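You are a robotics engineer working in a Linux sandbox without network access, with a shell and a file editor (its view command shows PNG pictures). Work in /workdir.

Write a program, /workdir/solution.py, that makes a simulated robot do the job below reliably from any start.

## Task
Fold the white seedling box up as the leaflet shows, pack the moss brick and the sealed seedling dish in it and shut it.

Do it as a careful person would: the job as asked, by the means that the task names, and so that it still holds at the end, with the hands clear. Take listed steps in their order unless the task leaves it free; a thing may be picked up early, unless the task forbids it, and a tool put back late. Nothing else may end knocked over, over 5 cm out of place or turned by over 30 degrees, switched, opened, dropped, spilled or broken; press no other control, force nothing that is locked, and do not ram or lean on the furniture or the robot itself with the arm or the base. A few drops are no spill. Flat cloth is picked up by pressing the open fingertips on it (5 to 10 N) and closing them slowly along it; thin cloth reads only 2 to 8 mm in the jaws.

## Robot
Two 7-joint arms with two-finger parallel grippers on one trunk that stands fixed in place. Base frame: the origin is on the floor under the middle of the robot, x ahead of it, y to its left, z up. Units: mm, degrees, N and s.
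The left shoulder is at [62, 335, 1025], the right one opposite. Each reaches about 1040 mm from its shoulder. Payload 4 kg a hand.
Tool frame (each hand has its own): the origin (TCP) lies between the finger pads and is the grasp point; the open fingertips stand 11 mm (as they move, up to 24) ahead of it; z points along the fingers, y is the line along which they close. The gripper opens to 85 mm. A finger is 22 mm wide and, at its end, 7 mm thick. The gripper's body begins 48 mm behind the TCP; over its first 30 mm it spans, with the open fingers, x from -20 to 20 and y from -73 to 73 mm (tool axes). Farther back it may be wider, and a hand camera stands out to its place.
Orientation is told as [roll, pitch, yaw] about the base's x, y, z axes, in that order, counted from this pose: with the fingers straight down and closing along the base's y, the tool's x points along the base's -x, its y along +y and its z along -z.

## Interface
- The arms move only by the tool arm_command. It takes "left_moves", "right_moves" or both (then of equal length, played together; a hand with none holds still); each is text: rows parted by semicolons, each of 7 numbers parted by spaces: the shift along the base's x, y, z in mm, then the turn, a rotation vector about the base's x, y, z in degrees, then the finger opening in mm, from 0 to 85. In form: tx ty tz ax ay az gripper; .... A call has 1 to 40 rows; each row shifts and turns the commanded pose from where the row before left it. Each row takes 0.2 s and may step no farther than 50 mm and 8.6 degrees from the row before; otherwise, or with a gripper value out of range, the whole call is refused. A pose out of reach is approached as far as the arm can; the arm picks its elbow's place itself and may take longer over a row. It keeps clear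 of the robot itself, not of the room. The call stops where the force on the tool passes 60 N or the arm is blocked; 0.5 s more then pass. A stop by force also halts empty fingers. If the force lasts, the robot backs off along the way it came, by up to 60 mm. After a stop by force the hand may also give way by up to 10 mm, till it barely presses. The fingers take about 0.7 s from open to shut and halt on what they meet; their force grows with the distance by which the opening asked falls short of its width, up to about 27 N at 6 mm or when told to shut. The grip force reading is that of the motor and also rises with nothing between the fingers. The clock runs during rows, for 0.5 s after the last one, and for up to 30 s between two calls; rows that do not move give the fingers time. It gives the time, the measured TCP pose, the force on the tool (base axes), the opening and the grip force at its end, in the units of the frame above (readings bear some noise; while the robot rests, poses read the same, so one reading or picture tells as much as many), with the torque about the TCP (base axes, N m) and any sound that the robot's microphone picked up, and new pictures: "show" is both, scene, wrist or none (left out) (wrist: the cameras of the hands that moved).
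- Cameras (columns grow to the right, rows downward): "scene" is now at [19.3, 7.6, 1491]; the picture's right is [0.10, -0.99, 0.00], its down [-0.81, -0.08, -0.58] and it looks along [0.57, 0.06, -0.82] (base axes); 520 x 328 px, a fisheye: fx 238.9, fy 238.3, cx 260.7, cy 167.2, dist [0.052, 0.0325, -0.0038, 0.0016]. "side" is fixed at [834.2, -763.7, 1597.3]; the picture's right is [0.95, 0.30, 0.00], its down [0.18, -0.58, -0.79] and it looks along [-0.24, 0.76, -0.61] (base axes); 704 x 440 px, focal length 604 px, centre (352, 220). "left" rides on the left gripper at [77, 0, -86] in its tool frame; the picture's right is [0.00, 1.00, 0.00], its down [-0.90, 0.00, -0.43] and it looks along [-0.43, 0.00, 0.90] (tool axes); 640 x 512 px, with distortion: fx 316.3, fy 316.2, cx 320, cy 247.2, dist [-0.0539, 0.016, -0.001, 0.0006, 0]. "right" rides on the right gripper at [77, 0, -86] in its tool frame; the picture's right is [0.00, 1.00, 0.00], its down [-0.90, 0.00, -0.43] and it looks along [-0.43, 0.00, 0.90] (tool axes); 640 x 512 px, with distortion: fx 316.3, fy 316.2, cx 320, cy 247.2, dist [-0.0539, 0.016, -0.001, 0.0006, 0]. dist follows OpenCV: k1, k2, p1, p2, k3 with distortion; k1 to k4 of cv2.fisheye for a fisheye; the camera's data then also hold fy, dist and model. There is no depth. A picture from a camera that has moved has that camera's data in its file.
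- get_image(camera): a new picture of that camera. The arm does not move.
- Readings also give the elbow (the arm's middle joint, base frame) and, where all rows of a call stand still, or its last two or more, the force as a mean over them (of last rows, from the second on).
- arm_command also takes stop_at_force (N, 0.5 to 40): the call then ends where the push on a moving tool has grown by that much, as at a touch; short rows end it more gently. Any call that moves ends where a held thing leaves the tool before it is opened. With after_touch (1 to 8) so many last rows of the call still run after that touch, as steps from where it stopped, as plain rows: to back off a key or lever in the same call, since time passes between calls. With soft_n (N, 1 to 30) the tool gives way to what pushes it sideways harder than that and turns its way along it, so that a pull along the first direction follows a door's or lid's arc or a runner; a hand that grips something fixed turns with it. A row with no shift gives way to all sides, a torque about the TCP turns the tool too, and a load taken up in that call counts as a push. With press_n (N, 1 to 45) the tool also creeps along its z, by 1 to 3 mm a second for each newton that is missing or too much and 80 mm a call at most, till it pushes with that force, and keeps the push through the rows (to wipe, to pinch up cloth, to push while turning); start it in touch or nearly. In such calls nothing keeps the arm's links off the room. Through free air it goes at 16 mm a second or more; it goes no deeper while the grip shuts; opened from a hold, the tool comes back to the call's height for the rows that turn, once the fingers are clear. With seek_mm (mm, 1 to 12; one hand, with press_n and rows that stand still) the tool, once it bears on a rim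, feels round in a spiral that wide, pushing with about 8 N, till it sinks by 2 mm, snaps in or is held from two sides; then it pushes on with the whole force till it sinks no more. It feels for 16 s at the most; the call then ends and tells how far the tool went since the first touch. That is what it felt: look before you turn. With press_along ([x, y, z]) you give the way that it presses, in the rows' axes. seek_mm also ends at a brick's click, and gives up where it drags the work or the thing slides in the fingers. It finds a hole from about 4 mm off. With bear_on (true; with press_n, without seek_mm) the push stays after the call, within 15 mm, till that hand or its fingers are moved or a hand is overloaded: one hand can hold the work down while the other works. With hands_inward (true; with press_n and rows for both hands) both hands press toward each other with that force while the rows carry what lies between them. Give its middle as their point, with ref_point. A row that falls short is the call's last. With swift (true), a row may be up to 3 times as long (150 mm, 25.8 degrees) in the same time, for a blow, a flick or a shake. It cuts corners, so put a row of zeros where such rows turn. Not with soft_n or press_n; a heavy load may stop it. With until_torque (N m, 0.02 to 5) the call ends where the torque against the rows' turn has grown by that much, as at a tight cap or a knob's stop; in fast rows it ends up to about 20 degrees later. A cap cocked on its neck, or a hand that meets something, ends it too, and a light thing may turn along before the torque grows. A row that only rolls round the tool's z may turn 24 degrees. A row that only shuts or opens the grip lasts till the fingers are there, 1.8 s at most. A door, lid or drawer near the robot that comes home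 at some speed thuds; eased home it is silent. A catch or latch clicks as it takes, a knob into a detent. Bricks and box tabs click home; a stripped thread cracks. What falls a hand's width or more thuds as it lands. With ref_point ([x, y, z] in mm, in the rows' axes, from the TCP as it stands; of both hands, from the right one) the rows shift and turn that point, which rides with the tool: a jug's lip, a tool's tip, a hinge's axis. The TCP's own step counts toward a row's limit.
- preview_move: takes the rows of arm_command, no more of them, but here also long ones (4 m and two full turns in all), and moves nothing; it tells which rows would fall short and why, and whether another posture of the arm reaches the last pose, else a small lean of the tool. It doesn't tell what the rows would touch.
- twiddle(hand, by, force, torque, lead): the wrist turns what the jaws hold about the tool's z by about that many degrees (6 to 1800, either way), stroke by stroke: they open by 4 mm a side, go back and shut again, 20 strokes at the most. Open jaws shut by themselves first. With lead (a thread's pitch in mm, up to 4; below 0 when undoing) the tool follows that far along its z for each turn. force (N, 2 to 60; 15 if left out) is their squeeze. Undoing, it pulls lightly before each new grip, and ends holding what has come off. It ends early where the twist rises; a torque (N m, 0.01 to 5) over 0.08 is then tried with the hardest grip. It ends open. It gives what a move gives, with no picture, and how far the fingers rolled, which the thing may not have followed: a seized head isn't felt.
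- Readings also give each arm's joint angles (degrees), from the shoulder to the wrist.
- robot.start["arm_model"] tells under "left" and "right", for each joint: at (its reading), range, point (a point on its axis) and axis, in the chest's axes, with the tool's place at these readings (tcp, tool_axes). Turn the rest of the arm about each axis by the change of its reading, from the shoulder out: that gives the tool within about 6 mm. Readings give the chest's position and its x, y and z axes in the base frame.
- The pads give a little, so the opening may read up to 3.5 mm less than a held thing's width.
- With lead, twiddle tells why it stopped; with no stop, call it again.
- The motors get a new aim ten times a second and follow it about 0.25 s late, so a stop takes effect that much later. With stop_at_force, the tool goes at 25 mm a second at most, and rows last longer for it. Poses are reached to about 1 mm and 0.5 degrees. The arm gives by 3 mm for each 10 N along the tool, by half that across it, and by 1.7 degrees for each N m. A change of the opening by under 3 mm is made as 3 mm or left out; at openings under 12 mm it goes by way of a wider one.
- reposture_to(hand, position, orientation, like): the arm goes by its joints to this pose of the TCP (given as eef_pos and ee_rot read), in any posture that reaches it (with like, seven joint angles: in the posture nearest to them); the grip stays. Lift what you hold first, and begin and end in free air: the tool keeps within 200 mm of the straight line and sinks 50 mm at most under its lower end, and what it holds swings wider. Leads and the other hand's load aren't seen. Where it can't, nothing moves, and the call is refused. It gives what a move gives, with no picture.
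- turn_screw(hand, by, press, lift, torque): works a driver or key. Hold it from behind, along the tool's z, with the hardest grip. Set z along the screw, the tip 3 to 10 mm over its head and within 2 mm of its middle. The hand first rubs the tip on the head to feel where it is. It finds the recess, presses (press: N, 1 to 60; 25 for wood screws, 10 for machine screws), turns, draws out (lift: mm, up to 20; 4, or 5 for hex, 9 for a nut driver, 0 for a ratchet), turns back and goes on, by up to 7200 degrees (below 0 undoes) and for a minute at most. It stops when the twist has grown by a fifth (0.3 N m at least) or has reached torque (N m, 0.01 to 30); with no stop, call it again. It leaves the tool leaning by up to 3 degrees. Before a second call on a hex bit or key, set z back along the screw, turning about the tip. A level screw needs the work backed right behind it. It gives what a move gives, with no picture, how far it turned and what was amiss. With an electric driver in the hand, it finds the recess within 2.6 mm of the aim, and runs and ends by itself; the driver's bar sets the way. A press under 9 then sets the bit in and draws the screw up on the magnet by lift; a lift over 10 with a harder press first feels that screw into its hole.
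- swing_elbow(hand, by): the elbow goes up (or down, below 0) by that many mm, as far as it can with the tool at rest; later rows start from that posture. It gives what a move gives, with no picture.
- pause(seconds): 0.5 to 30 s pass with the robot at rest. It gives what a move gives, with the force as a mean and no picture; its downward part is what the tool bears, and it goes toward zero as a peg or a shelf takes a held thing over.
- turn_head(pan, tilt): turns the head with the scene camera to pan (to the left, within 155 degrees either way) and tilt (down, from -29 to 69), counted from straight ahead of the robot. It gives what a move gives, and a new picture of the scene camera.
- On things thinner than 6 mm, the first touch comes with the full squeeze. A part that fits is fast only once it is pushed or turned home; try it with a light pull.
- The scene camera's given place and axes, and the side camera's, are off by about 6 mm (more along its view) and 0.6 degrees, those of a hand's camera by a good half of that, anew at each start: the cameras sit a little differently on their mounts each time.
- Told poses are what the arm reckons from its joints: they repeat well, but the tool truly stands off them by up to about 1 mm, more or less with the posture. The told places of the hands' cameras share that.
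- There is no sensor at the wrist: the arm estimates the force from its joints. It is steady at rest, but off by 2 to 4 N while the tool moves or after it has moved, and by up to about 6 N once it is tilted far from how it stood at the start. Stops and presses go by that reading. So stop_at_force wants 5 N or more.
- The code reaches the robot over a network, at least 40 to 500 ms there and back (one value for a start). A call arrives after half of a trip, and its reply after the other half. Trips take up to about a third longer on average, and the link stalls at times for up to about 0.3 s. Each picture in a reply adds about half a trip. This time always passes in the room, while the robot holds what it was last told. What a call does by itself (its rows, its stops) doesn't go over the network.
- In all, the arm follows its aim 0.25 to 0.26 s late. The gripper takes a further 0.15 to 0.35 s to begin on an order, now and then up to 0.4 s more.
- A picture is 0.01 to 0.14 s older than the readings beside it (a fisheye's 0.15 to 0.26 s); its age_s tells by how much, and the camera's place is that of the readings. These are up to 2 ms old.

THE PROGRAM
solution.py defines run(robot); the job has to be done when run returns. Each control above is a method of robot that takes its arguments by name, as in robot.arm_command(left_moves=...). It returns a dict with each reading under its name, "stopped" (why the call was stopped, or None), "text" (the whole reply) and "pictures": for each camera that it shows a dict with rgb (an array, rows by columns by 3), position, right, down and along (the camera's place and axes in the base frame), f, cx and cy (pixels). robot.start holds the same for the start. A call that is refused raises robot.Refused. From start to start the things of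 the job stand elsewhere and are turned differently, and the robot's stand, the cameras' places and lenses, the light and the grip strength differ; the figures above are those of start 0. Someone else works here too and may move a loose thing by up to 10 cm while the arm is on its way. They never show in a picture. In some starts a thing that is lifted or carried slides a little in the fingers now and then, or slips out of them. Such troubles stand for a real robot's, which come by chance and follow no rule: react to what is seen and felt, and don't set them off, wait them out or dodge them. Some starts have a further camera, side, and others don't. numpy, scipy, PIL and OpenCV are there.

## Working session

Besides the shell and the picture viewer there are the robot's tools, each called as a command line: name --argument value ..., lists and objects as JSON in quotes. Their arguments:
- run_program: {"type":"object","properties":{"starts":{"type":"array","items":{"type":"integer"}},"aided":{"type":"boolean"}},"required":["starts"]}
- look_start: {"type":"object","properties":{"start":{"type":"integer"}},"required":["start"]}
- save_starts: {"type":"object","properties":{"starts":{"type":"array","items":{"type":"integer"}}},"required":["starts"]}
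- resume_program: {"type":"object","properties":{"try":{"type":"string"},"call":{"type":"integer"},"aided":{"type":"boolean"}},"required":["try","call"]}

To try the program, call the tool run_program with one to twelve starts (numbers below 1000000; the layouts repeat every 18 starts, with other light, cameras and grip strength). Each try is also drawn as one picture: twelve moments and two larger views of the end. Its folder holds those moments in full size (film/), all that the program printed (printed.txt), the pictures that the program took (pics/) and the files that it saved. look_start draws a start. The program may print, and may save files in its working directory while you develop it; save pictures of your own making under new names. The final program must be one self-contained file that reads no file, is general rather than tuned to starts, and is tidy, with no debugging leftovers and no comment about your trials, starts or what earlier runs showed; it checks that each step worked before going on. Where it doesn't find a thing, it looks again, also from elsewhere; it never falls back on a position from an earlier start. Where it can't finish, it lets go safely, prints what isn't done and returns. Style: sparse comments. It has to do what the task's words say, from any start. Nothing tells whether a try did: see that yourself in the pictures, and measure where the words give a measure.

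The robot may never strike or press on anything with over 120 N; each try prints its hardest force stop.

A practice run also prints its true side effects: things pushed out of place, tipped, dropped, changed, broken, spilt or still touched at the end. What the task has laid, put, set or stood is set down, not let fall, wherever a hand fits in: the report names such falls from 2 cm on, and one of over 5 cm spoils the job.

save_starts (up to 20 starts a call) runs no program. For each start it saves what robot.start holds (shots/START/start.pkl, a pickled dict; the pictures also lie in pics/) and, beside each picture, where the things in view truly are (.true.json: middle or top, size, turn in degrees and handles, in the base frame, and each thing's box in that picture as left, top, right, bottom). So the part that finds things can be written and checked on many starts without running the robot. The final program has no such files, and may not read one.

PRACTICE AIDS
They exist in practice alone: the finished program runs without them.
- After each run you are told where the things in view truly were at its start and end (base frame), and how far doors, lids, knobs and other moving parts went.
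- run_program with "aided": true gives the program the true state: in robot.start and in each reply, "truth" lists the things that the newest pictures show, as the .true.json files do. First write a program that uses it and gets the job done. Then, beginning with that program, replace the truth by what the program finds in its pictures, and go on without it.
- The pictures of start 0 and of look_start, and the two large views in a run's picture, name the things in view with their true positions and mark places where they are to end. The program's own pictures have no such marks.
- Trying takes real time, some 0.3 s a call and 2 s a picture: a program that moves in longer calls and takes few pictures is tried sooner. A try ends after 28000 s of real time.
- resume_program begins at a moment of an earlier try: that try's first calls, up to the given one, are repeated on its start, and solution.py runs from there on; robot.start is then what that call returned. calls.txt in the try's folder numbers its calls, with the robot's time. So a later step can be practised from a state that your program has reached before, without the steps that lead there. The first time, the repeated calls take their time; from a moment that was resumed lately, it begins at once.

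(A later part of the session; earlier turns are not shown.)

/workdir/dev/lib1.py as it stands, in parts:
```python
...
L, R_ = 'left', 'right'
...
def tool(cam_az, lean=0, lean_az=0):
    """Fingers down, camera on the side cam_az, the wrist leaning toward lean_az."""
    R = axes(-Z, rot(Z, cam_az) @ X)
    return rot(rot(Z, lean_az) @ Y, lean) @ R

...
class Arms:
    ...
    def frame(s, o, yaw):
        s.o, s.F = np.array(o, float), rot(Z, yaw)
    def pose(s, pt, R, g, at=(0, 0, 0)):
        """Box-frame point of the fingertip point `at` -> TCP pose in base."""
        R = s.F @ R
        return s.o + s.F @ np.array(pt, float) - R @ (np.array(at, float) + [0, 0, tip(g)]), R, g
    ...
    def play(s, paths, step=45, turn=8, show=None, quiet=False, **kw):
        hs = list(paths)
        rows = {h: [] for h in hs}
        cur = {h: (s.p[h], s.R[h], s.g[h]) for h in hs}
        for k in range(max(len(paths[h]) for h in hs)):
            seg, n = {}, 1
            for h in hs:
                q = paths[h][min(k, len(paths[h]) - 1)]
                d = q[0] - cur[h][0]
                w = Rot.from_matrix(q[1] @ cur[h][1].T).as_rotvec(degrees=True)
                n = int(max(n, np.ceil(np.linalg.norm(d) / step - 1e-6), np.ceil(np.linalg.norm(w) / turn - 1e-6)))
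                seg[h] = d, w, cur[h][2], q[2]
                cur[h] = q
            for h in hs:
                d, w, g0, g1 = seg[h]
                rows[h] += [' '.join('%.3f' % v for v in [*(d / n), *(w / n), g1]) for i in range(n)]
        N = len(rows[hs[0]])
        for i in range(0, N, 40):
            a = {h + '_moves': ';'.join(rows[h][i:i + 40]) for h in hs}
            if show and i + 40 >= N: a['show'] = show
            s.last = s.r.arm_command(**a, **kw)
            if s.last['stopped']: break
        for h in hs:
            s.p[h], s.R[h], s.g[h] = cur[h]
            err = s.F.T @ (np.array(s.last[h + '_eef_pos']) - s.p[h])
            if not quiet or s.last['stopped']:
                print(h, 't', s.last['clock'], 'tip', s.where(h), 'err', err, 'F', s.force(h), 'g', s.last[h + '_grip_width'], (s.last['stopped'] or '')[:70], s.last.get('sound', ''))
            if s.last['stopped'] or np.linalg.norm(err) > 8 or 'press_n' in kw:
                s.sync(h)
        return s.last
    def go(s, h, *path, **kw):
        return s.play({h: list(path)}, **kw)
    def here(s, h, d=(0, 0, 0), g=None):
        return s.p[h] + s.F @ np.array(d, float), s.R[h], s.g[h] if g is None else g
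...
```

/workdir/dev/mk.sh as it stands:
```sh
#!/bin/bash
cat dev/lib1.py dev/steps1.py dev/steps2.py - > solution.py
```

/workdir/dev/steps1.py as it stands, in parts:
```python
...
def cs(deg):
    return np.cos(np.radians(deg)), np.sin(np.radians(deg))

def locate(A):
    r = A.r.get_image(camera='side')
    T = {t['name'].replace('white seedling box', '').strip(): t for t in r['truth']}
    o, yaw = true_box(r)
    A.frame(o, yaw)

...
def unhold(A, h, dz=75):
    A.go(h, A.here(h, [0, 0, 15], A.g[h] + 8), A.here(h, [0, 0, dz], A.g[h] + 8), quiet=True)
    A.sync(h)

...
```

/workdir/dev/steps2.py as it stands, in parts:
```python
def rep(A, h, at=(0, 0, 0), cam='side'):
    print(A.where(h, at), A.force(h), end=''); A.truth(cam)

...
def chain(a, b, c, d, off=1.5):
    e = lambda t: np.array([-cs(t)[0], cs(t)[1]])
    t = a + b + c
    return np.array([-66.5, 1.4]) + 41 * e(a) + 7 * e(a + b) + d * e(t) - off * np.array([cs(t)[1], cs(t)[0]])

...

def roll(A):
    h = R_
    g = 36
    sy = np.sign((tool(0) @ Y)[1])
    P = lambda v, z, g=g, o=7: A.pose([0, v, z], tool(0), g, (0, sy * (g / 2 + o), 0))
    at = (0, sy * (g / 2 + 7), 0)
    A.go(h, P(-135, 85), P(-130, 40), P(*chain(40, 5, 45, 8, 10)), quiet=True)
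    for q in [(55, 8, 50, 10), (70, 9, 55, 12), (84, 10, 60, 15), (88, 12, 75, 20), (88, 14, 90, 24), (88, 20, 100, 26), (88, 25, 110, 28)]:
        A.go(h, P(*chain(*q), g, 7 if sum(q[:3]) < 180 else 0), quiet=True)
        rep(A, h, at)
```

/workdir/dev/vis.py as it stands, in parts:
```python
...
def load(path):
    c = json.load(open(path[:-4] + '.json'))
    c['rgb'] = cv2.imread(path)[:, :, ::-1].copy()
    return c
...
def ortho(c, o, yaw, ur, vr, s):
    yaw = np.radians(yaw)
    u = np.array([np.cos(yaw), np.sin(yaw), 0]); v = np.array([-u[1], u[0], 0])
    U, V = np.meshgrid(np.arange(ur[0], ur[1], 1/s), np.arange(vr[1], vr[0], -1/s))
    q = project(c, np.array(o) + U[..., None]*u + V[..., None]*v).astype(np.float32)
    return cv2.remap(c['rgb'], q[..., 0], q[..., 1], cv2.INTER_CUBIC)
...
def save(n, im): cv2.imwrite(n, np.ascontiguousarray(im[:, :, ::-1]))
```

resume_program --try "runs/025_start13" --call 64 --aided true

```text
start 13: the program ran to its end; ended at 131 s after 39 calls; force stops 0; side effects: seedling box is still touched; seedling box inner is still touched; picture: runs/028_start13/film.png
truly, at the start (base frame, mm): white seedling box middle [478.0, 129.0, 741.0], turned -78.0 degrees; moss brick middle [712.0, -54.0, 748.0], turned 27.0 degrees; white seedling box inside top [479.0, 129.0, 743.0], turned -78.0 degrees; sealed seedling dish middle [546.0, -74.0, 748.0], turned 115.0 degrees; white seedling box right side middle [500.0, 24.0, 741.0], turned to 0.0 degrees (shut 90.0, open 0.0); red vent plug middle [728.0, -170.0, 750.0], turned 135.0 degrees; white seedling box right front ear middle [413.0, 6.0, 741.0], turned to -0.0 degrees (shut 90.0, open 0.0); white seedling box left side middle [456.0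, 234.0, 741.0], turned to 0.0 degrees (shut 90.0, open 0.0); white seedling box right back ear middle [584.0, 42.0, 741.0], turned to 0.0 degrees (shut 90.0, open 0.0); white seedling box left back ear middle [541.0, 251.0, 741.0], turned to 0.0 degrees (shut 90.0, open 0.0); white seedling box left front ear middle [369.0, 216.0, 741.0], turned to -0.0 degrees (shut 90.0, open 0.0); white seedling box back wall middle [563.0, 147.0, 741.0], turned to -0.0 degrees (shut 90.0, open 0.0); red vent plug middle [774.0, -216.0, 750.0], turned 135.0 degrees; white seedling box left lid wing middle [626.0, 259.0, 741.0], turned to 0.0 degrees (shut 90.0, open 0.0); white seedling box front wall middle [392.0, 111.0, 741.0], turned to -0.0 degrees (shut 90.0, open 0.0); white seedling box right lid wing middle [666.0, 69.0, 741.0], turned to 0.0 degrees (shut 90.0, open 0.0)
truly, at the end (base frame, mm): white seedling box middle [486.0, 129.0, 741.0], turned -78.0 degrees; moss brick middle [712.0, -54.0, 748.0], turned 27.0 degrees; white seedling box inside top [488.0, 129.0, 743.0], turned -78.0 degrees; sealed seedling dish middle [546.0, -74.0, 748.0], turned 115.0 degrees; white seedling box inner wall middle [433.0, 118.0, 796.0], turned to 70.7 degrees (shut 90.0, open 0.0); white seedling box wall top middle [415.0, 114.0, 786.0], turned to 7.3 degrees (shut 90.0, open 0.0); white seedling box front wall middle [418.0, 114.0, 762.0], turned to 81.0 degrees (shut 90.0, open 0.0); white seedling box back wall middle [572.0, 147.0, 741.0], turned to 0.2 degrees (shut 90.0, open 0.0); white seedling box left front ear middle [410.0, 186.0, 771.0], turned to 90.9 degrees (shut 90.0, open 0.0); white seedling box right front ear middle [440.0, 46.0, 771.0], turned to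 91.7 degrees (shut 90.0, open 0.0); white seedling box right back ear middle [568.0, 70.0, 769.0], turned to 78.7 degrees (shut 90.0, open 0.0); white seedling box left back ear middle [538.0, 215.0, 769.0], turned to 78.2 degrees (shut 90.0, open 0.0); white seedling box right side middle [506.0, 36.0, 760.0], turned to 65.1 degrees (shut 90.0, open 0.0); white seedling box left side middle [467.0, 222.0, 760.0], turned to 65.8 degrees (shut 90.0, open 0.0); white seedling box lid middle [652.0, 164.0, 742.0], turned to -0.1 degrees (shut 90.0, open 0.0); white seedling box right lid wing middle [675.0, 69.0, 742.0], turned to -0.0 degrees (shut 90.0, open 0.0)
truly, parts that move: white seedling box right side turns from 90 (shut) to 0 (open) degrees: 0 at the start, 0 to 65.1 on the way, 65.1 at the end; white seedling box right front ear turns from 90 (shut) to 0 (open) degrees: -0 at the start, -0 to 97.7 on the way, 91.7 at the end; white seedling box left side turns from 90 (shut) to 0 (open) degrees: 0 at the start, 0 to 65.8 on the way, 65.8 at the end; white seedling box right back ear turns from 90 (shut) to 0 (open) degrees: 0 at the start, 0 to 78.7 on the way, 78.7 at the end; white seedling box left back ear turns from 90 (shut) to 0 (open) degrees: 0 at the start, 0 to 78.2 on the way, 78.2 at the end; white seedling box left front ear turns from 90 (shut) to 0 (open) degrees: -0 at the start, -0 to 97 on the way, 90.9 at the end; white seedling box back wall turns from 90 (shut) to 0 (open) degrees: -0 at the start, -0 to 0.3 on the way, 0.2 at the end; white seedling box left lid wing turns from 90 (shut) to 0 (open) degrees: 0 at the start, 0 to 0 on the way, -0 at the end
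left t 101.9 tip [1.4 8.1 7.2] err [ 1.5 -0.4 -4.3] F [-4.4 -4.9 35.2] g 46.0  
[  -0.8 -103.8   25. ] [ 2.3 -5.9  3.1]   T ([485.0, 129.0, 741.0], -78.0, 0) FRONT 4 INNER 103 Lbe 78 Lfe 78 Ls 64 Rbe 79 Rfe 78 Rs 63 TOP 15
[  -0.9 -139.6   54.8] [ 2.8 -0.4  0.3]   T ([485.0, 129.0, 741.0], -78.0, 0) INNER 50 Lbe 78 Lfe 78 Ls 64 Rbe 79 Rfe 78 Rs 63 TOP 4
[  -0.8 -114.4   18.6] [ 1.3 -1.2  1.9]   T ([485.0, 129.0, 741.0], -78.0, 0) INNER 80 Lbe 78 Lfe 78 Ls 64 Rbe 79 Rfe 78 Rs 63 TOP 8
[  -0.9 -111.1   32.8] [ 1.7 -1.3 -3.5]   T ([485.0, 129.0, 741.0], -78.0, 0) FRONT 18 INNER 66 Lbe 78 Lfe 78 Ls 64 Rbe 79 Rfe 78 Rs 63 TOP 8
[  -0.8 -101.7   47.6] [ 0.7 -0.2 -3.1]   T ([486.0, 129.0, 741.0], -78.0, 0) FRONT 38 INNER 50 Lbe 78 Lfe 78 Ls 64 Rbe 79 Rfe 78 Rs 63 TOP 6
[ -0.8 -88.7  58.3] [ 2.9 -3.7 -4. ]   T ([486.0, 129.0, 741.0], -78.0, 0) FRONT 58 INNER 36 Lbe 78 Lfe 78 Ls 64 Rbe 79 Rfe 78 Rs 63 TOP 4
[ -0.9 -77.5  63.3] [ 0.7 -4.8 -0.7]   T ([486.0, 129.0, 741.0], -78.0, 0) FRONT 72 INNER 26 Lbe 78 Lfe 80 Ls 64 Rbe 79 Rfe 80 Rs 63 TOP 3
[ -0.9 -77.2  63.4] [ 0.5 -4.4 -1.2]   T ([486.0, 129.0, 741.0], -78.0, 0) FRONT 72 INNER 26 Lbe 78 Lfe 81 Ls 64 Rbe 79 Rfe 80 Rs 63 TOP 3
[   0.5 -100.1   86.8] [ 0.6  0.6 -0.3]   T ([486.0, 129.0, 741.0], -78.0, 0) FRONT 36 INNER 44 Lbe 78 Lfe 78 Ls 64 Rbe 79 Rfe 78 Rs 63 TOP 3
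[  0.3 -90.4  51.6] [ 0.5 -4.4  0.7]   T ([486.0, 129.0, 741.0], -78.0, 0) FRONT 56 INNER 54 Lbe 78 Lfe 78 Ls 64 Rbe 79 Rfe 78 Rs 63 TOP 5
[  0.2 -72.8  57. ] [ 2.1 -2.9 -0.2]   T ([486.0, 129.0, 741.0], -78.0, 0) FRONT 66 INNER 62 Lbe 78 Lfe 78 Ls 64 Rbe 79 Rfe 78 Rs 63 TOP 6
[  0.  -55.9  58.8] [-0.7 -3.2  3.4]   T ([486.0, 129.0, 741.0], -78.0, 0) FRONT 76 INNER 63 Lbe 78 Lfe 84 Ls 64 Rbe 79 Rfe 85 Rs 63 TOP 7
[ -0.1 -45.   54.7] [ 1.2 -3.1  6.2]   T ([486.0, 129.0, 741.0], -78.0, 0) FRONT 80 INNER 67 Lbe 78 Lfe 87 Ls 65 Rbe 79 Rfe 88 Rs 64 TOP 8
[ -0.  -32.6  49.3] [ 1.2 -4.3  5.8]   T ([486.0, 129.0, 741.0], -78.0, 0) FRONT 86 INNER 67 Lbe 78 Lfe 97 Ls 65 Rbe 79 Rfe 98 Rs 65 TOP 8
[ -0.  -31.7  43.3] [ 2.6 -1.   8.3]   T ([486.0, 129.0, 741.0], -78.0, 0) FRONT 81 INNER 70 Lbe 78 Lfe 91 Ls 66 Rbe 79 Rfe 92 Rs 65 TOP 8
[ -0.9 -34.3  34.6] [ 1.  -0.6  7. ]   T ([486.0, 129.0, 741.0], -78.0, 0) FRONT 81 INNER 71 Lbe 78 Lfe 91 Ls 66 Rbe 79 Rfe 92 Rs 65 TOP 7
```

```bash
cd /workdir; ls runs/028_start13/film | tail -5; ls runs/028_start13/pics | tail -16; python3 -c "
import cv2,glob,numpy as np
fs=sorted(glob.glob('runs/028_start13/pics/*_side.png'))[-6:]
ims=[cv2.resize(cv2.imread(f)[200:370,240:440],None,fx=2.4,fy=2.4,interpolation=cv2.INTER_CUBIC) for f in fs]
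cv2.imwrite('tmp/a.png',np.vstack([np.hstack(ims[:3]),np.hstack(ims[3:])]))
"
```

```text
07_123s.png
08_123s.png
09_131s.png
10_131s.png
11_131s.png
109_side.json
109_side.png
113_side.json
113_side.png
115_side.json
115_side.png
117_side.json
117_side.png
119_side.json
119_side.png
121_side.json
121_side.png
123_side.json
123_side.png
126_side.json
126_side.png
```

View /workdir/tmp/a.png

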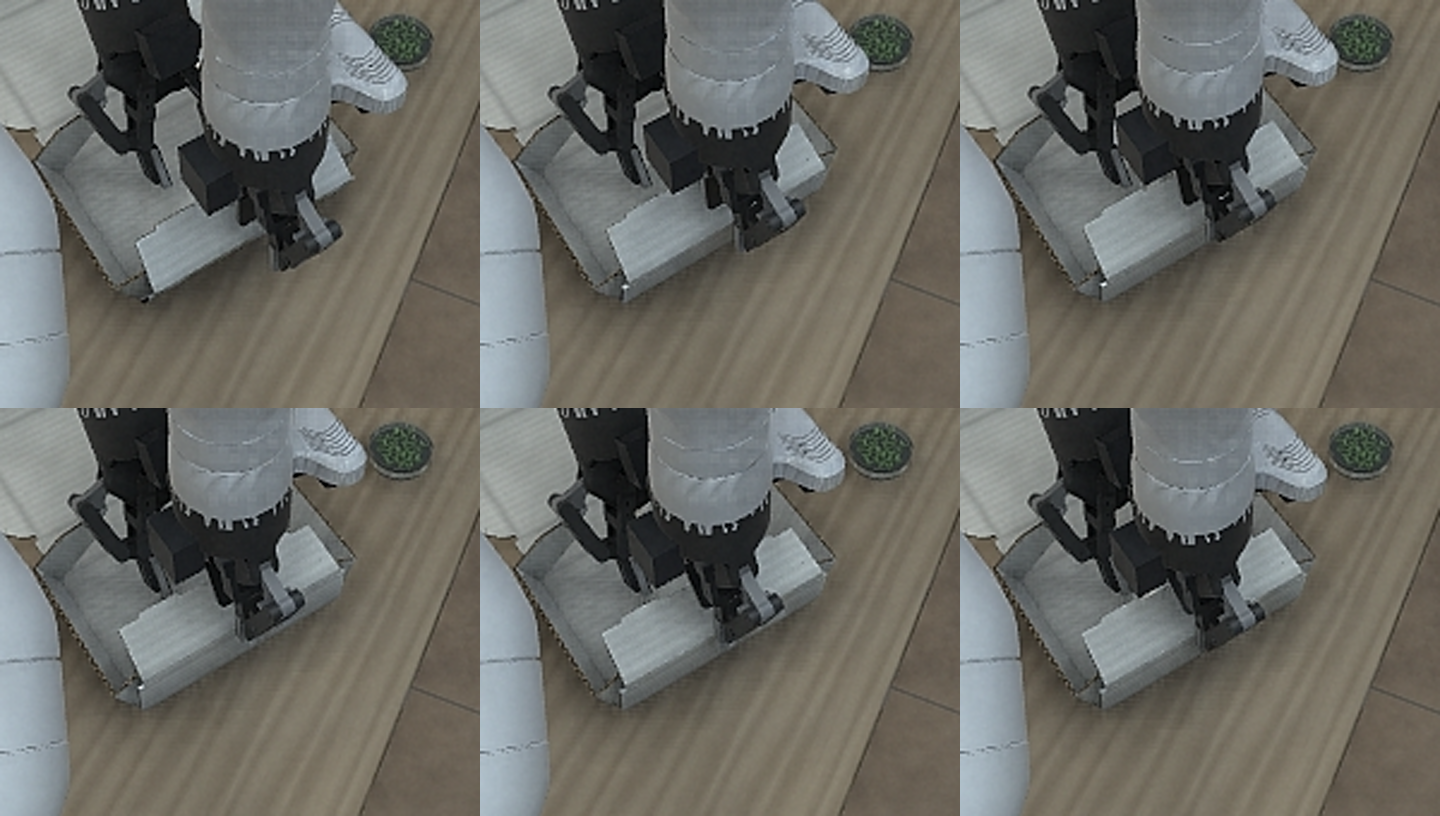

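```bash
cd /workdir; cat >> dev/lib1.py <<'E'

def preview(A, h, *path):
    rows, cur = [], (A.p[h], A.R[h])
    for q in path:
        rows.append(' '.join('%.2f' % v for v in [*(q[0] - cur[0]), *Rot.from_matrix(q[1] @ cur[1].T).as_rotvec(degrees=True), q[2]]))
        cur = q
    return A.r.preview_move(**{h + '_moves': ';'.join(rows)})['text']
E
dev/mk.sh <<'E'
def run(robot):
    A = Arms(robot)
    A.g = {L: 44, R_: 36}
    locate(A)
    A.go(R_, A.pose([0, -130, 90], tool(0), 36))
    o = A.o.copy()
    for c, yaw in (((486, 129), -78), ((450, 50), -90), ((550, 50), -90), ((450, -120), -90), ((550, -120), -90)):
        A.frame([*c, 740], yaw)
        for lean in (45, 55):
            print(c, lean, preview(A, R_, A.pose([0, -130, 90], tool(0, lean, 270), 36), A.pose([0, -110, 40], tool(0, lean, 270), 36))[:250])
E
tail -30 runs/028_start13/calls.txt | head -20
```

```text
74 111.0 s arm_command
75 111.1 s get_image
76 112.0 s arm_command
77 112.0 s get_image
78 112.9 s arm_command
79 113.0 s get_image
80 113.8 s arm_command
81 113.9 s get_image
82 116.9 s arm_command
83 117.0 s get_image
84 117.8 s arm_command
85 117.9 s get_image
86 119.0 s arm_command
87 120.9 s arm_command
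88 121.0 s get_image
89 122.7 s arm_command
90 123.5 s arm_command
91 123.6 s get_image
92 124.4 s arm_command
93 124.5 s get_image
```

resume_program --try "runs/028_start13" --call 88 --aided true

```text
start 13: the program ran to its end; ended at 123 s after 12 calls; force stops 0; side effects: seedling box is still touched; picture: runs/029_start13/film.png
truly, at the start (base frame, mm): white seedling box middle [478.0, 129.0, 741.0], turned -78.0 degrees; moss brick middle [712.0, -54.0, 748.0], turned 27.0 degrees; white seedling box inside top [479.0, 129.0, 743.0], turned -78.0 degrees; sealed seedling dish middle [546.0, -74.0, 748.0], turned 115.0 degrees; white seedling box right side middle [500.0, 24.0, 741.0], turned to 0.0 degrees (shut 90.0, open 0.0); red vent plug middle [728.0, -170.0, 750.0], turned 135.0 degrees; white seedling box right front ear middle [413.0, 6.0, 741.0], turned to -0.0 degrees (shut 90.0, open 0.0); white seedling box left side middle [456.0, 234.0, 741.0], turned to 0.0 degrees (shut 90.0, open 0.0); white seedling box right back ear middle [584.0, 42.0, 741.0], turned to 0.0 degrees (shut 90.0, open 0.0); white seedling box left back ear middle [541.0, 251.0, 741.0], turned to 0.0 degrees (shut 90.0, open 0.0); white seedling box left front ear middle [369.0, 216.0, 741.0], turned to -0.0 degrees (shut 90.0, open 0.0); white seedling box back wall middle [563.0, 147.0, 741.0], turned to -0.0 degrees (shut 90.0, open 0.0); red vent plug middle [774.0, -216.0, 750.0], turned 135.0 degrees; white seedling box left lid wing middle [626.0, 259.0, 741.0], turned to 0.0 degrees (shut 90.0, open 0.0); white seedling box front wall middle [392.0, 111.0, 741.0], turned to -0.0 degrees (shut 90.0, open 0.0); white seedling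 box right lid wing middle [666.0, 69.0, 741.0], turned to 0.0 degrees (shut 90.0, open 0.0)
truly, at the end (base frame, mm): white seedling box middle [486.0, 129.0, 741.0], turned -78.0 degrees; moss brick middle [712.0, -54.0, 748.0], turned 27.0 degrees; white seedling box inside top [488.0, 129.0, 743.0], turned -78.0 degrees; sealed seedling dish middle [546.0, -74.0, 748.0], turned 115.0 degrees; white seedling box inner wall middle [381.0, 107.0, 790.0], turned to 44.5 degrees (shut 90.0, open 0.0); white seedling box back wall middle [571.0, 147.0, 741.0], turned to 0.2 degrees (shut 90.0, open 0.0); white seedling box right back ear middle [568.0, 69.0, 770.0], turned to 78.7 degrees (shut 90.0, open 0.0); white seedling box wall top middle [386.0, 108.0, 768.0], turned to 2.8 degrees (shut 90.0, open 0.0); white seedling box left back ear middle [537.0, 216.0, 770.0], turned to 78.2 degrees (shut 90.0, open 0.0); white seedling box right side middle [506.0, 35.0, 760.0], turned to 62.8 degrees (shut 90.0, open 0.0); white seedling box left side middle [466.0, 222.0, 760.0], turned to 64.0 degrees (shut 90.0, open 0.0); white seedling box front wall middle [404.0, 112.0, 754.0], turned to 35.5 degrees (shut 90.0, open 0.0); white seedling box right front ear middle [434.0, 43.0, 771.0], turned to 78.0 degrees (shut 90.0, open 0.0); white seedling box left front ear middle [404.0, 186.0, 771.0], turned to 77.6 degrees (shut 90.0, open 0.0); white seedling box lid middle [652.0, 164.0, 742.0], turned to -0.1 degrees (shut 90.0, open 0.0); white seedling box right lid wing middle [674.0, 69.0, 742.0], turned to -0.0 degrees (shut 90.0, open 0.0)
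truly, parts that move: white seedling box right side turns from 90 (shut) to 0 (open) degrees: 0 at the start, 0 to 62.9 on the way, 62.8 at the end; white seedling box right front ear turns from 90 (shut) to 0 (open) degrees: -0 at the start, -0 to 80.2 on the way, 78 at the end; white seedling box left side turns from 90 (shut) to 0 (open) degrees: 0 at the start, 0 to 64.1 on the way, 64 at the end; white seedling box right back ear turns from 90 (shut) to 0 (open) degrees: 0 at the start, 0 to 78.7 on the way, 78.7 at the end; white seedling box left back ear turns from 90 (shut) to 0 (open) degrees: 0 at the start, 0 to 78.2 on the way, 78.2 at the end; white seedling box left front ear turns from 90 (shut) to 0 (open) degrees: -0 at the start, -0 to 80.6 on the way, 77.6 at the end; white seedling box back wall turns from 90 (shut) to 0 (open) degrees: -0 at the start, -0 to 0.3 on the way, 0.2 at the end; white seedling box left lid wing turns from 90 (shut) to 0 (open) degrees: 0 at the start, 0 to 0 on the way, -0 at the end
right t 122.0 tip [  -0.3 -130.4   89.3] err [-0.2 -0.5 -0.7] F [1.3 0.  0.4] g 36.0  
(486, 129) 45 right hand would fall short: row 1, 2 (row 1: the arm would meet the robot's body; short by 4.0 mm and 10.0 degrees; another posture of the arm reaches the last pose)
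(486, 129) 55 right hand would fall short: row 1, 2 (row 1: the arm would meet the robot's body; short by 8.0 mm and 20.0 degrees; another posture of the arm reaches the last pose)
(450, 50) 45 right hand would fall short: row 1, 2 (row 1: the arm would meet the robot's body; short by 22.0 mm and 14.0 degrees; another posture of the arm reaches the last pose)
(450, 50) 55 right hand would fall short: row 1, 2 (row 1: the arm would meet the robot's body; short by 33.0 mm and 23.0 degrees; another posture of the arm reaches the last pose)
(550, 50) 45 right hand would fall short: row 1, 2 (row 1: the arm would meet the robot's body; short by 13.0 mm and 9.0 degrees; another posture of the arm reaches the last pose)
(550, 50) 55 right hand would fall short: row 1, 2 (row 1: the arm would meet the robot's body; short by 23.0 mm and 19.0 degrees; another posture of the arm reaches the last pose)
(450, -120) 45 right hand would fall short: row 1, 2 (row 1: joint 4 at its end (1 is at the shoulder); short by 30.0 mm and 6.0 degrees; no clear posture reaches the last pose from here; it does with the tool turned by [-7.0, -11.0, -8.0] degrees about the base ax
(450, -120) 55 right hand would fall short: row 1, 2 (row 1: the arm would meet the robot's body; short by 84.0 mm and 20.0 degrees; no clear posture reaches the last pose from here; it does with the tool turned by [0.0, -15.0, 0.0] degrees about the base axes)
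(550, -120) 45 every row is in reach
(550, -120) 55 right hand would fall short: row 1, 2 (row 1: the arm would meet the robot's body; short by 77.0 mm and 19.0 degrees; another posture of the arm reaches the last pose)
```

```bash
cd /workdir; cat > tmp/top.py <<'E'
import sys; sys.path.insert(0,'dev')
from vis import *
ims=[]
for n in range(18):
    c=load(f'shots/{n}/pics/000_scene.png')
    ur,vr,s=(-500,500),(150,1000),0.31
    im=ortho(c,(0,0,740),-90,ur,vr,s).copy()
    f=lambda x,y:(int((-y-ur[0])*s),int((vr[1]-x)*s))
    for x in range(200,1000,200):
        for y in range(-400,500,200): cv2.circle(im,f(x,y),1,(255,0,0),-1)
    cv2.drawMarker(im,f(500,0),(255,255,0),0,10)
    for t in json.load(open(f'shots/{n}/pics/000_scene.true.json'))['things']:
        if t['name'] in('moss brick','sealed seedling dish'): cv2.circle(im,f(*t['centre'][:2]),10,(0,255,255),1)
    cv2.putText(im,str(n),(3,16),0,0.6,(255,255,0),2)
    ims.append(im)
ims+= [ims[0]*0]*2
save('tmp/a.png',np.vstack([np.hstack(ims[i:i+5]) for i in range(0,20,5)]))
E
python3 tmp/top.py
```

```text
(no output)
```

View /workdir/tmp/a.png

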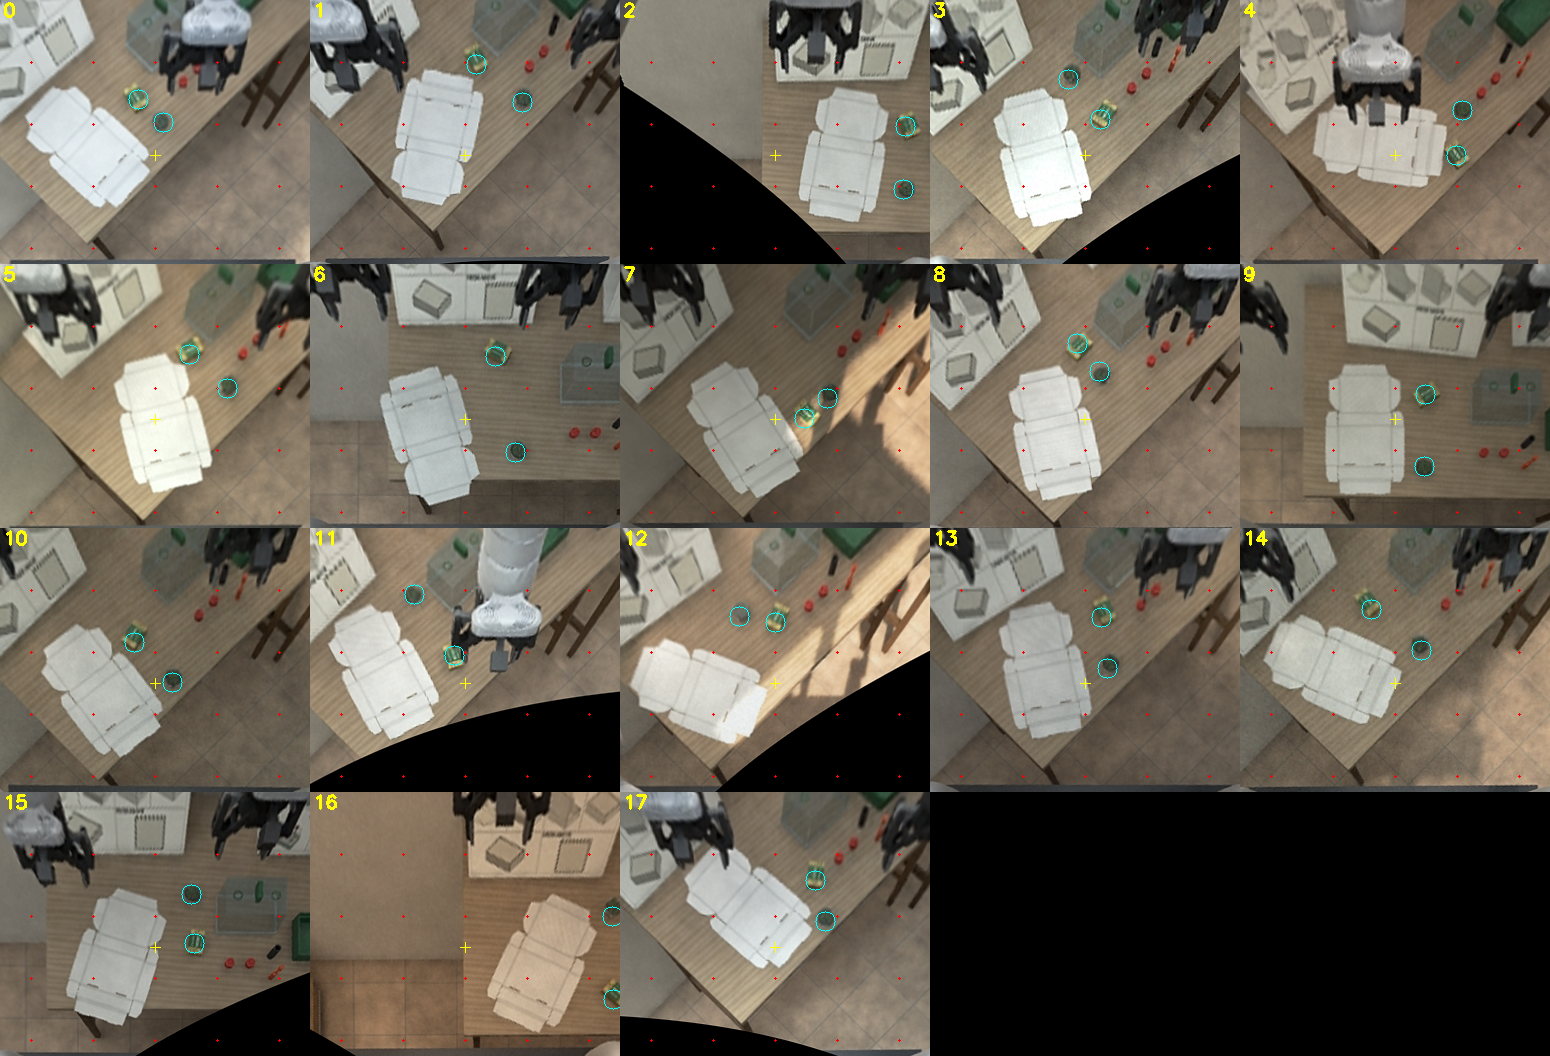

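```bash
cd /workdir; python3 - <<'E'
s=open('dev/lib1.py').read()
s=s.replace("""            if s.last['stopped'] or np.linalg.norm(err) > 8""","""            if 'short' in s.last['text']: print('   !!', [l for l in s.last['text'].split('\\n') if 'short' in l][0][:200])
            if s.last['stopped'] or np.linalg.norm(err) > 8""")
s+='''
SHUT = np.array([[x, sy * y, z] for x in (-11, 11) for sy in (-1, 1) for y, z in ((7, 0), (13, -6))])
def corner(R, n):
    """The corner of the shut fingertips that first meets a face with outward normal n."""
    return SHUT[np.argmin(SHUT @ R.T @ n)]
'''
open('dev/lib1.py','w').write(s)
s=open('dev/steps2.py').read()
i=s.index('def roll')
s=s[:i]+'''def roll(A):
    h = R_
    R = tool(0, 28, 315)
    def P(a, b, c, d, off=1.5):
        t = a + b + c
        n = np.array([0, -cs(t)[1], -cs(t)[0]])
        k = SHUT @ R.T @ n
        return A.pose(np.array([32, *chain(a, b, c, d, off)]) - n * k.min(), R, 0)
    A.go(h, A.pose([32, -135, 90], R, 0), A.pose([32, -135, 45], R, 0), P(38, 5, 45, 6, 8), quiet=True)
    for q in [(55, 8, 52, 8), (70, 9, 58, 12), (84, 10, 62, 16), (86, 12, 75, 20), (86, 14, 90, 24), (82, 16, 105, 26), (78, 18, 118, 27)]:
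        A.go(h, P(*q), quiet=True)
        rep(A, h)

def squeeze(A):
    h = L
    unhold(A, L, 80)
    R = tool(180, 22, 180)
    P = lambda v, z, g: A.pose([-20, v, z], R, g)
    A.go(h, A.pose([-80, 10, 110], tool(135, 25, 135), 40), A.pose([-60, -66, 90], R, 40), P(-66, 65, 40), quiet=True)
    rep(A, h)
    for v, z, g in ((-66, 35, 40), (-65, 22, 40), (-64, 16, 30)):
        A.go(h, P(v, z, g), A.here(h) if 0 else P(v, z, g), quiet=True)
        rep(A, h)
    A.go(R_, A.here(R_, [10, 10, 15]), A.here(R_, [30, 0, 50]), quiet=True)
    rep(A, h)
    for v, z, g in ((-63, 16, 20), (-63, 16, 12), (-63, 16, 0)):
        A.go(h, P(v, z, g), P(v, z, g), quiet=True)
        print(A.last['left_grip_width'], A.last.get('sound'), end=''); rep(A, h)
'''
open('dev/steps2.py','w').write(s)
E
dev/mk.sh <<'E'
def run(robot):
    A = Arms(robot)
    A.g = {L: 44, R_: 36}
    locate(A)
    roll(A)
    squeeze(A)
    print(A.last['text'])
E
```

```text
(no output)
```

resume_program --try "runs/028_start13" --call 88 --aided true

```text
start 13: the program ran to its end; ended at 154 s after 33 calls; force stops 0; side effects: seedling box inner is still touched; picture: runs/030_start13/film.png
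truly, at the start (base frame, mm): white seedling box middle [478.0, 129.0, 741.0], turned -78.0 degrees; moss brick middle [712.0, -54.0, 748.0], turned 27.0 degrees; white seedling box inside top [479.0, 129.0, 743.0], turned -78.0 degrees; sealed seedling dish middle [546.0, -74.0, 748.0], turned 115.0 degrees; white seedling box right side middle [500.0, 24.0, 741.0], turned to 0.0 degrees (shut 90.0, open 0.0); red vent plug middle [728.0, -170.0, 750.0], turned 135.0 degrees; white seedling box right front ear middle [413.0, 6.0, 741.0], turned to -0.0 degrees (shut 90.0, open 0.0); white seedling box left side middle [456.0, 234.0, 741.0], turned to 0.0 degrees (shut 90.0, open 0.0); white seedling box right back ear middle [584.0, 42.0, 741.0], turned to 0.0 degrees (shut 90.0, open 0.0); white seedling box left back ear middle [541.0, 251.0, 741.0], turned to 0.0 degrees (shut 90.0, open 0.0); white seedling box left front ear middle [369.0, 216.0, 741.0], turned to -0.0 degrees (shut 90.0, open 0.0); white seedling box back wall middle [563.0, 147.0, 741.0], turned to -0.0 degrees (shut 90.0, open 0.0); red vent plug middle [774.0, -216.0, 750.0], turned 135.0 degrees; white seedling box left lid wing middle [626.0, 259.0, 741.0], turned to 0.0 degrees (shut 90.0, open 0.0); white seedling box front wall middle [392.0, 111.0, 741.0], turned to -0.0 degrees (shut 90.0, open 0.0); white seedling box right lid wing middle [666.0, 69.0, 741.0], turned to 0.0 degrees (shut 90.0, open 0.0)
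truly, at the end (base frame, mm): white seedling box middle [487.0, 130.0, 741.0], turned -78.0 degrees; moss brick middle [712.0, -54.0, 748.0], turned 27.0 degrees; white seedling box inside top [488.0, 131.0, 743.0], turned -78.0 degrees; white seedling box wall top middle [429.0, 118.0, 785.0], turned to 15.8 degrees (shut 90.0, open 0.0); white seedling box front wall middle [425.0, 117.0, 762.0], turned to 98.6 degrees (shut 90.0, open 0.0); white seedling box inner wall middle [450.0, 123.0, 786.0], turned to 70.7 degrees (shut 90.0, open 0.0); white seedling box left front ear middle [428.0, 194.0, 766.0], turned to 135.8 degrees (shut 90.0, open 0.0); white seedling box right front ear middle [458.0, 49.0, 766.0], turned to 135.1 degrees (shut 90.0, open 0.0); white seedling box left side middle [468.0, 220.0, 761.0], turned to 75.6 degrees (shut 90.0, open 0.0); white seedling box right side middle [506.0, 41.0, 762.0], turned to 75.9 degrees (shut 90.0, open 0.0); white seedling box right back ear middle [567.0, 76.0, 767.0], turned to 78.7 degrees (shut 90.0, open 0.0); white seedling box left back ear middle [539.0, 212.0, 767.0], turned to 78.2 degrees (shut 90.0, open 0.0); white seedling box back wall middle [572.0, 148.0, 742.0], turned to 0.1 degrees (shut 90.0, open 0.0); white seedling box lid middle [652.0, 165.0, 742.0], turned to -0.1 degrees (shut 90.0, open 0.0); white seedling box right lid wing middle [675.0, 70.0, 742.0], turned to -0.0 degrees (shut 90.0, open 0.0); white seedling box left lid wing middle [635.0, 261.0, 742.0], turned to -0.0 degrees (shut 90.0, open 0.0)
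truly, parts that move: white seedling box right side turns from 90 (shut) to 0 (open) degrees: 0 at the start, 0 to 75.9 on the way, 75.9 at the end; white seedling box right front ear turns from 90 (shut) to 0 (open) degrees: -0 at the start, -0 to 135.1 on the way, 135.1 at the end; white seedling box left side turns from 90 (shut) to 0 (open) degrees: 0 at the start, 0 to 75.6 on the way, 75.6 at the end; white seedling box right back ear turns from 90 (shut) to 0 (open) degrees: 0 at the start, 0 to 78.7 on the way, 78.7 at the end; white seedling box left back ear turns from 90 (shut) to 0 (open) degrees: 0 at the start, 0 to 78.2 on the way, 78.2 at the end; white seedling box left front ear turns from 90 (shut) to 0 (open) degrees: -0 at the start, -0 to 135.8 on the way, 135.8 at the end; white seedling box back wall turns from 90 (shut) to 0 (open) degrees: -0 at the start, -0 to 0.3 on the way, 0.1 at the end; white seedling box left lid wing turns from 90 (shut) to 0 (open) degrees: 0 at the start, 0 to 0 on the way, -0 at the end
   3. ]   T ([486.0, 129.0, 741.0], -78.0, 0) FRONT 94 INNER 58 Lbe 78 Lfe 106 Ls 66 Rbe 79 Rfe 107 Rs 65 TOP 7
[ 31.7 -44.7  57.1] [ 4.2 -7.3  8. ]   T ([486.0, 129.0, 741.0], -78.0, 0) FRONT 99 INNER 57 Lbe 78 Lfe 115 Ls 67 Rbe 79 Rfe 116 Rs 67 TOP 7
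[ 31.7 -43.8  56.3] [ 5.9 -7.7 16.2]   T ([486.0, 129.0, 741.0], -78.0, 0) FRONT 100 INNER 56 Lbe 78 Lfe 117 Ls 68 Rbe 79 Rfe 118 Rs 67 TOP 9
[ 31.8 -42.9  55.2] [ 11.2 -11.4  36.6]   T ([486.0, 129.0, 741.0], -78.0, 0) FRONT 100 INNER 54 Lbe 78 Lfe 120 Ls 69 Rbe 79 Rfe 120 Rs 68 TOP 14
[-19.7 -66.4  64.1] [ 0.1 -1.   1.6]   T ([487.0, 129.0, 741.0], -78.0, 0) FRONT 100 INNER 59 Lbe 78 Lfe 126 Ls 70 Rbe 79 Rfe 126 Rs 70 TOP 16
[-18.6 -57.3  43.7] [ 4.9  8.3 15.8]   T ([487.0, 129.0, 741.0], -78.0, 0) FRONT 100 INNER 59 Lbe 78 Lfe 127 Ls 71 Rbe 79 Rfe 127 Rs 71 TOP 17
[-17.6 -67.9  22. ] [ 7.   5.  20.4]   T ([487.0, 130.0, 741.0], -78.0, 0) FRONT 100 INNER 61 Lbe 78 Lfe 129 Ls 72 Rbe 79 Rfe 129 Rs 72 TOP 18
[-17.  -69.   18.5] [ 6.6 -2.1 24.5]   T ([487.0, 130.0, 741.0], -78.0, 0) FRONT 100 INNER 61 Lbe 78 Lfe 131 Ls 72 Rbe 79 Rfe 131 Rs 73 TOP 18
[-17.2 -69.5  18.1] [ 5.  -2.2 24.4]   T ([487.0, 130.0, 741.0], -78.0, 0) FRONT 100 INNER 64 Lbe 78 Lfe 131 Ls 72 Rbe 79 Rfe 131 Rs 73 TOP 16
64.0 None[-17.1 -68.9  17.5] [ 4.5 -2.8 24.5]   T ([487.0, 130.0, 741.0], -78.0, 0) FRONT 100 INNER 66 Lbe 78 Lfe 132 Ls 73 Rbe 79 Rfe 132 Rs 73 TOP 16
64.0 None[-17.4 -68.9  16.1] [ 4.7 -1.5 21.5]   T ([487.0, 130.0, 741.0], -78.0, 0) FRONT 99 INNER 69 Lbe 78 Lfe 134 Ls 74 Rbe 79 Rfe 134 Rs 75 TOP 16
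64.4 None[-17.7 -69.2  15.4] [ 4.3 -1.3 19.8]   T ([487.0, 130.0, 741.0], -78.0, 0) FRONT 99 INNER 71 Lbe 78 Lfe 136 Ls 76 Rbe 79 Rfe 135 Rs 76 TOP 16
clock: 153.7
left_eef_pos: [412.7, 140.7, 777.9]
left_ee_rot: [0.4, -21.8, -78.8]
left_ft_force: [-0.4, -4.5, 19.8]
left_moment: [0.46, -0.8, -0.29]
left_grip_width: 64.4
left_gripper_force: 4.1
left_joint angles: [6.8, 36.3, -8.2, 127.1, -64.6, 16.5, -51.9]
left_elbow: [308.0, 305.9, 1364.1]
right_eef_pos: [448.5, 49.6, 844.5]
right_ee_rot: [-20.1, -19.4, 105.2]
right_ft_force: [0.1, -2.4, 0.6]
right_moment: [0.47, 0.01, 0.11]
right_grip_width: 0.0
right_gripper_force: 18.2
right_joint angles: [22.4, 35.7, -24.5, 112.3, 36.9, 9.7, -152.8]
right_elbow: [287.1, -243.0, 1368.1]
left joints allow a turn about the tool's z of: [360.0, -130.0]
chest position: [-0.4, -0.3, 1024.7]
chest axes: [[1.0, 0.0, 0.0003], [0.0, 1.0, 0.0002], [-0.0003, -0.0002, 1.0]]
head pan, tilt: [2.4, 55.2]
```

```bash
cd /workdir; head -8 runs/030_start13/printed.txt; python3 -c "
import cv2,glob,numpy as np
fs=sorted(glob.glob('runs/030_start13/pics/*_side.png'))[-15:][1:7]
ims=[cv2.resize(cv2.imread(f)[200:370,240:440],None,fx=2.4,fy=2.4,interpolation=cv2.INTER_CUBIC) for f in fs]
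cv2.imwrite('tmp/a.png',np.vstack([np.hstack(ims[:3]),np.hstack(ims[3:])]))
"
```

```text
[ 31.5 -99.4  51.1] [ 1.8 -2.9 -1.1]   T ([486.0, 129.0, 741.0], -78.0, 0) FRONT 53 INNER 51 Lbe 78 Lfe 78 Ls 64 Rbe 79 Rfe 78 Rs 63 TOP 4
[ 31.3 -79.5  60.4] [ 0.6 -3.5  0. ]   T ([486.0, 129.0, 741.0], -78.0, 0) FRONT 69 INNER 56 Lbe 78 Lfe 79 Ls 64 Rbe 79 Rfe 78 Rs 63 TOP 6
[ 31.6 -58.7  61.1] [ 2.3 -4.8  3.8]   T ([486.0, 129.0, 741.0], -78.0, 0) FRONT 85 INNER 59 Lbe 78 Lfe 92 Ls 64 Rbe 79 Rfe 92 Rs 63 TOP 7
[ 31.8 -49.7  59.2] [ 2.4 -5.   3. ]   T ([486.0, 129.0, 741.0], -78.0, 0) FRONT 94 INNER 58 Lbe 78 Lfe 106 Ls 66 Rbe 79 Rfe 107 Rs 65 TOP 7
[ 31.7 -44.7  57.1] [ 4.2 -7.3  8. ]   T ([486.0, 129.0, 741.0], -78.0, 0) FRONT 99 INNER 57 Lbe 78 Lfe 115 Ls 67 Rbe 79 Rfe 116 Rs 67 TOP 7
[ 31.7 -43.8  56.3] [ 5.9 -7.7 16.2]   T ([486.0, 129.0, 741.0], -78.0, 0) FRONT 100 INNER 56 Lbe 78 Lfe 117 Ls 68 Rbe 79 Rfe 118 Rs 67 TOP 9
[ 31.8 -42.9  55.2] [ 11.2 -11.4  36.6]   T ([486.0, 129.0, 741.0], -78.0, 0) FRONT 100 INNER 54 Lbe 78 Lfe 120 Ls 69 Rbe 79 Rfe 120 Rs 68 TOP 14
[-19.7 -66.4  64.1] [ 0.1 -1.   1.6]   T ([487.0, 129.0, 741.0], -78.0, 0) FRONT 100 INNER 59 Lbe 78 Lfe 126 Ls 70 Rbe 79 Rfe 126 Rs 70 TOP 16
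```

View /workdir/tmp/a.png

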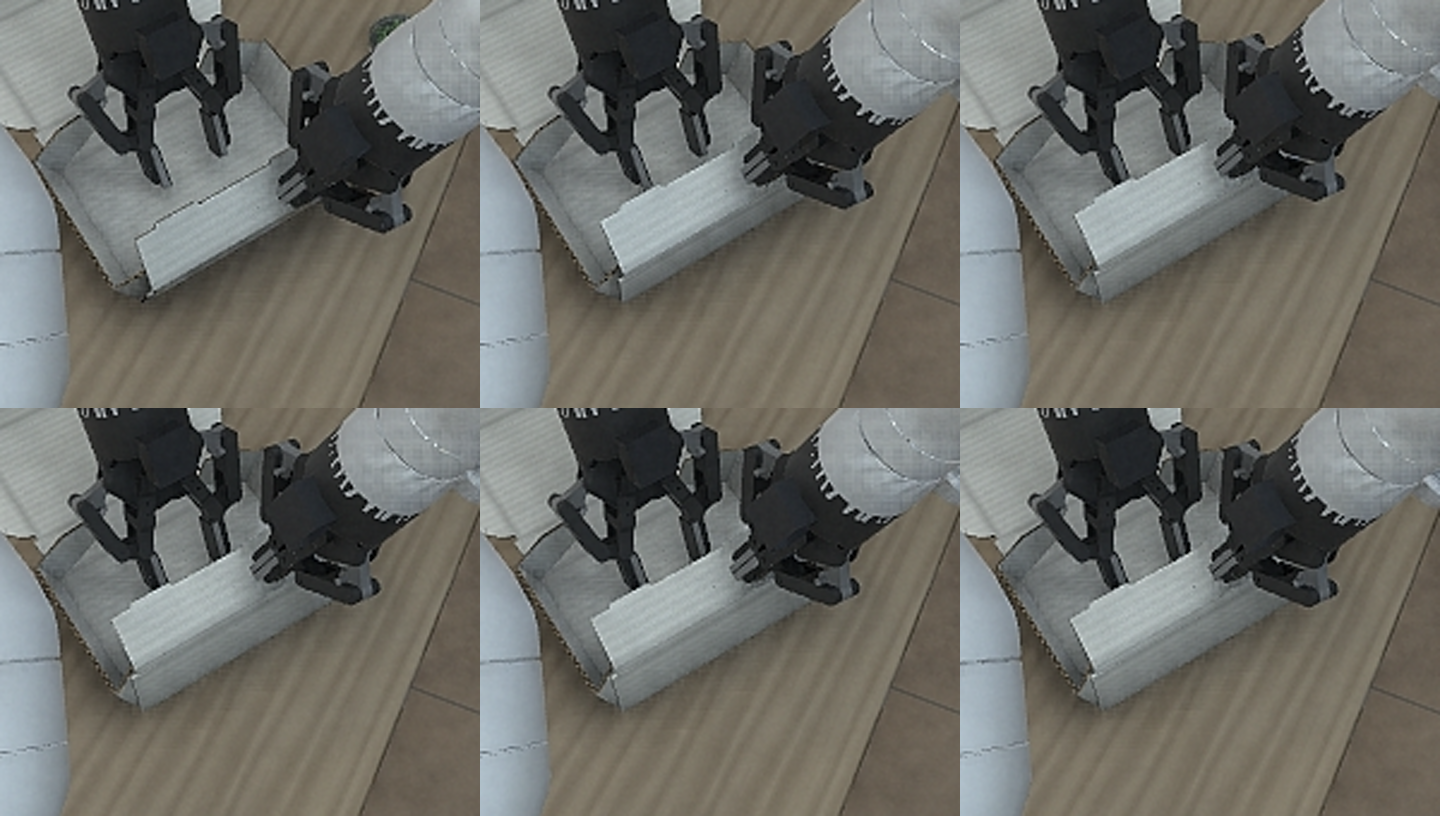

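```bash
cd /workdir; python3 - <<'E'
s=open('dev/steps2.py').read()
s=s.replace("P(38, 5, 45, 6, 8), quiet=True)","P(38, 5, 45, 23, 8), quiet=True)")
s=s.replace("[(55, 8, 52, 8), (70, 9, 58, 12), (84, 10, 62, 16), (86, 12, 75, 20), (86, 14, 90, 24), (82, 16, 105, 26), (78, 18, 118, 27)]","[(55, 7, 56, 24), (70, 8, 64, 26), (80, 9, 72, 27), (82, 11, 85, 27), (80, 14, 100, 27), (77, 16, 112, 27), (74, 18, 122, 27)]")
open('dev/steps2.py','w').write(s)
E
dev/mk.sh <<'E'
def run(robot):
    A = Arms(robot)
    A.g = {L: 44, R_: 36}
    locate(A)
    roll(A)
    squeeze(A)
E
```

```text
(no output)
```

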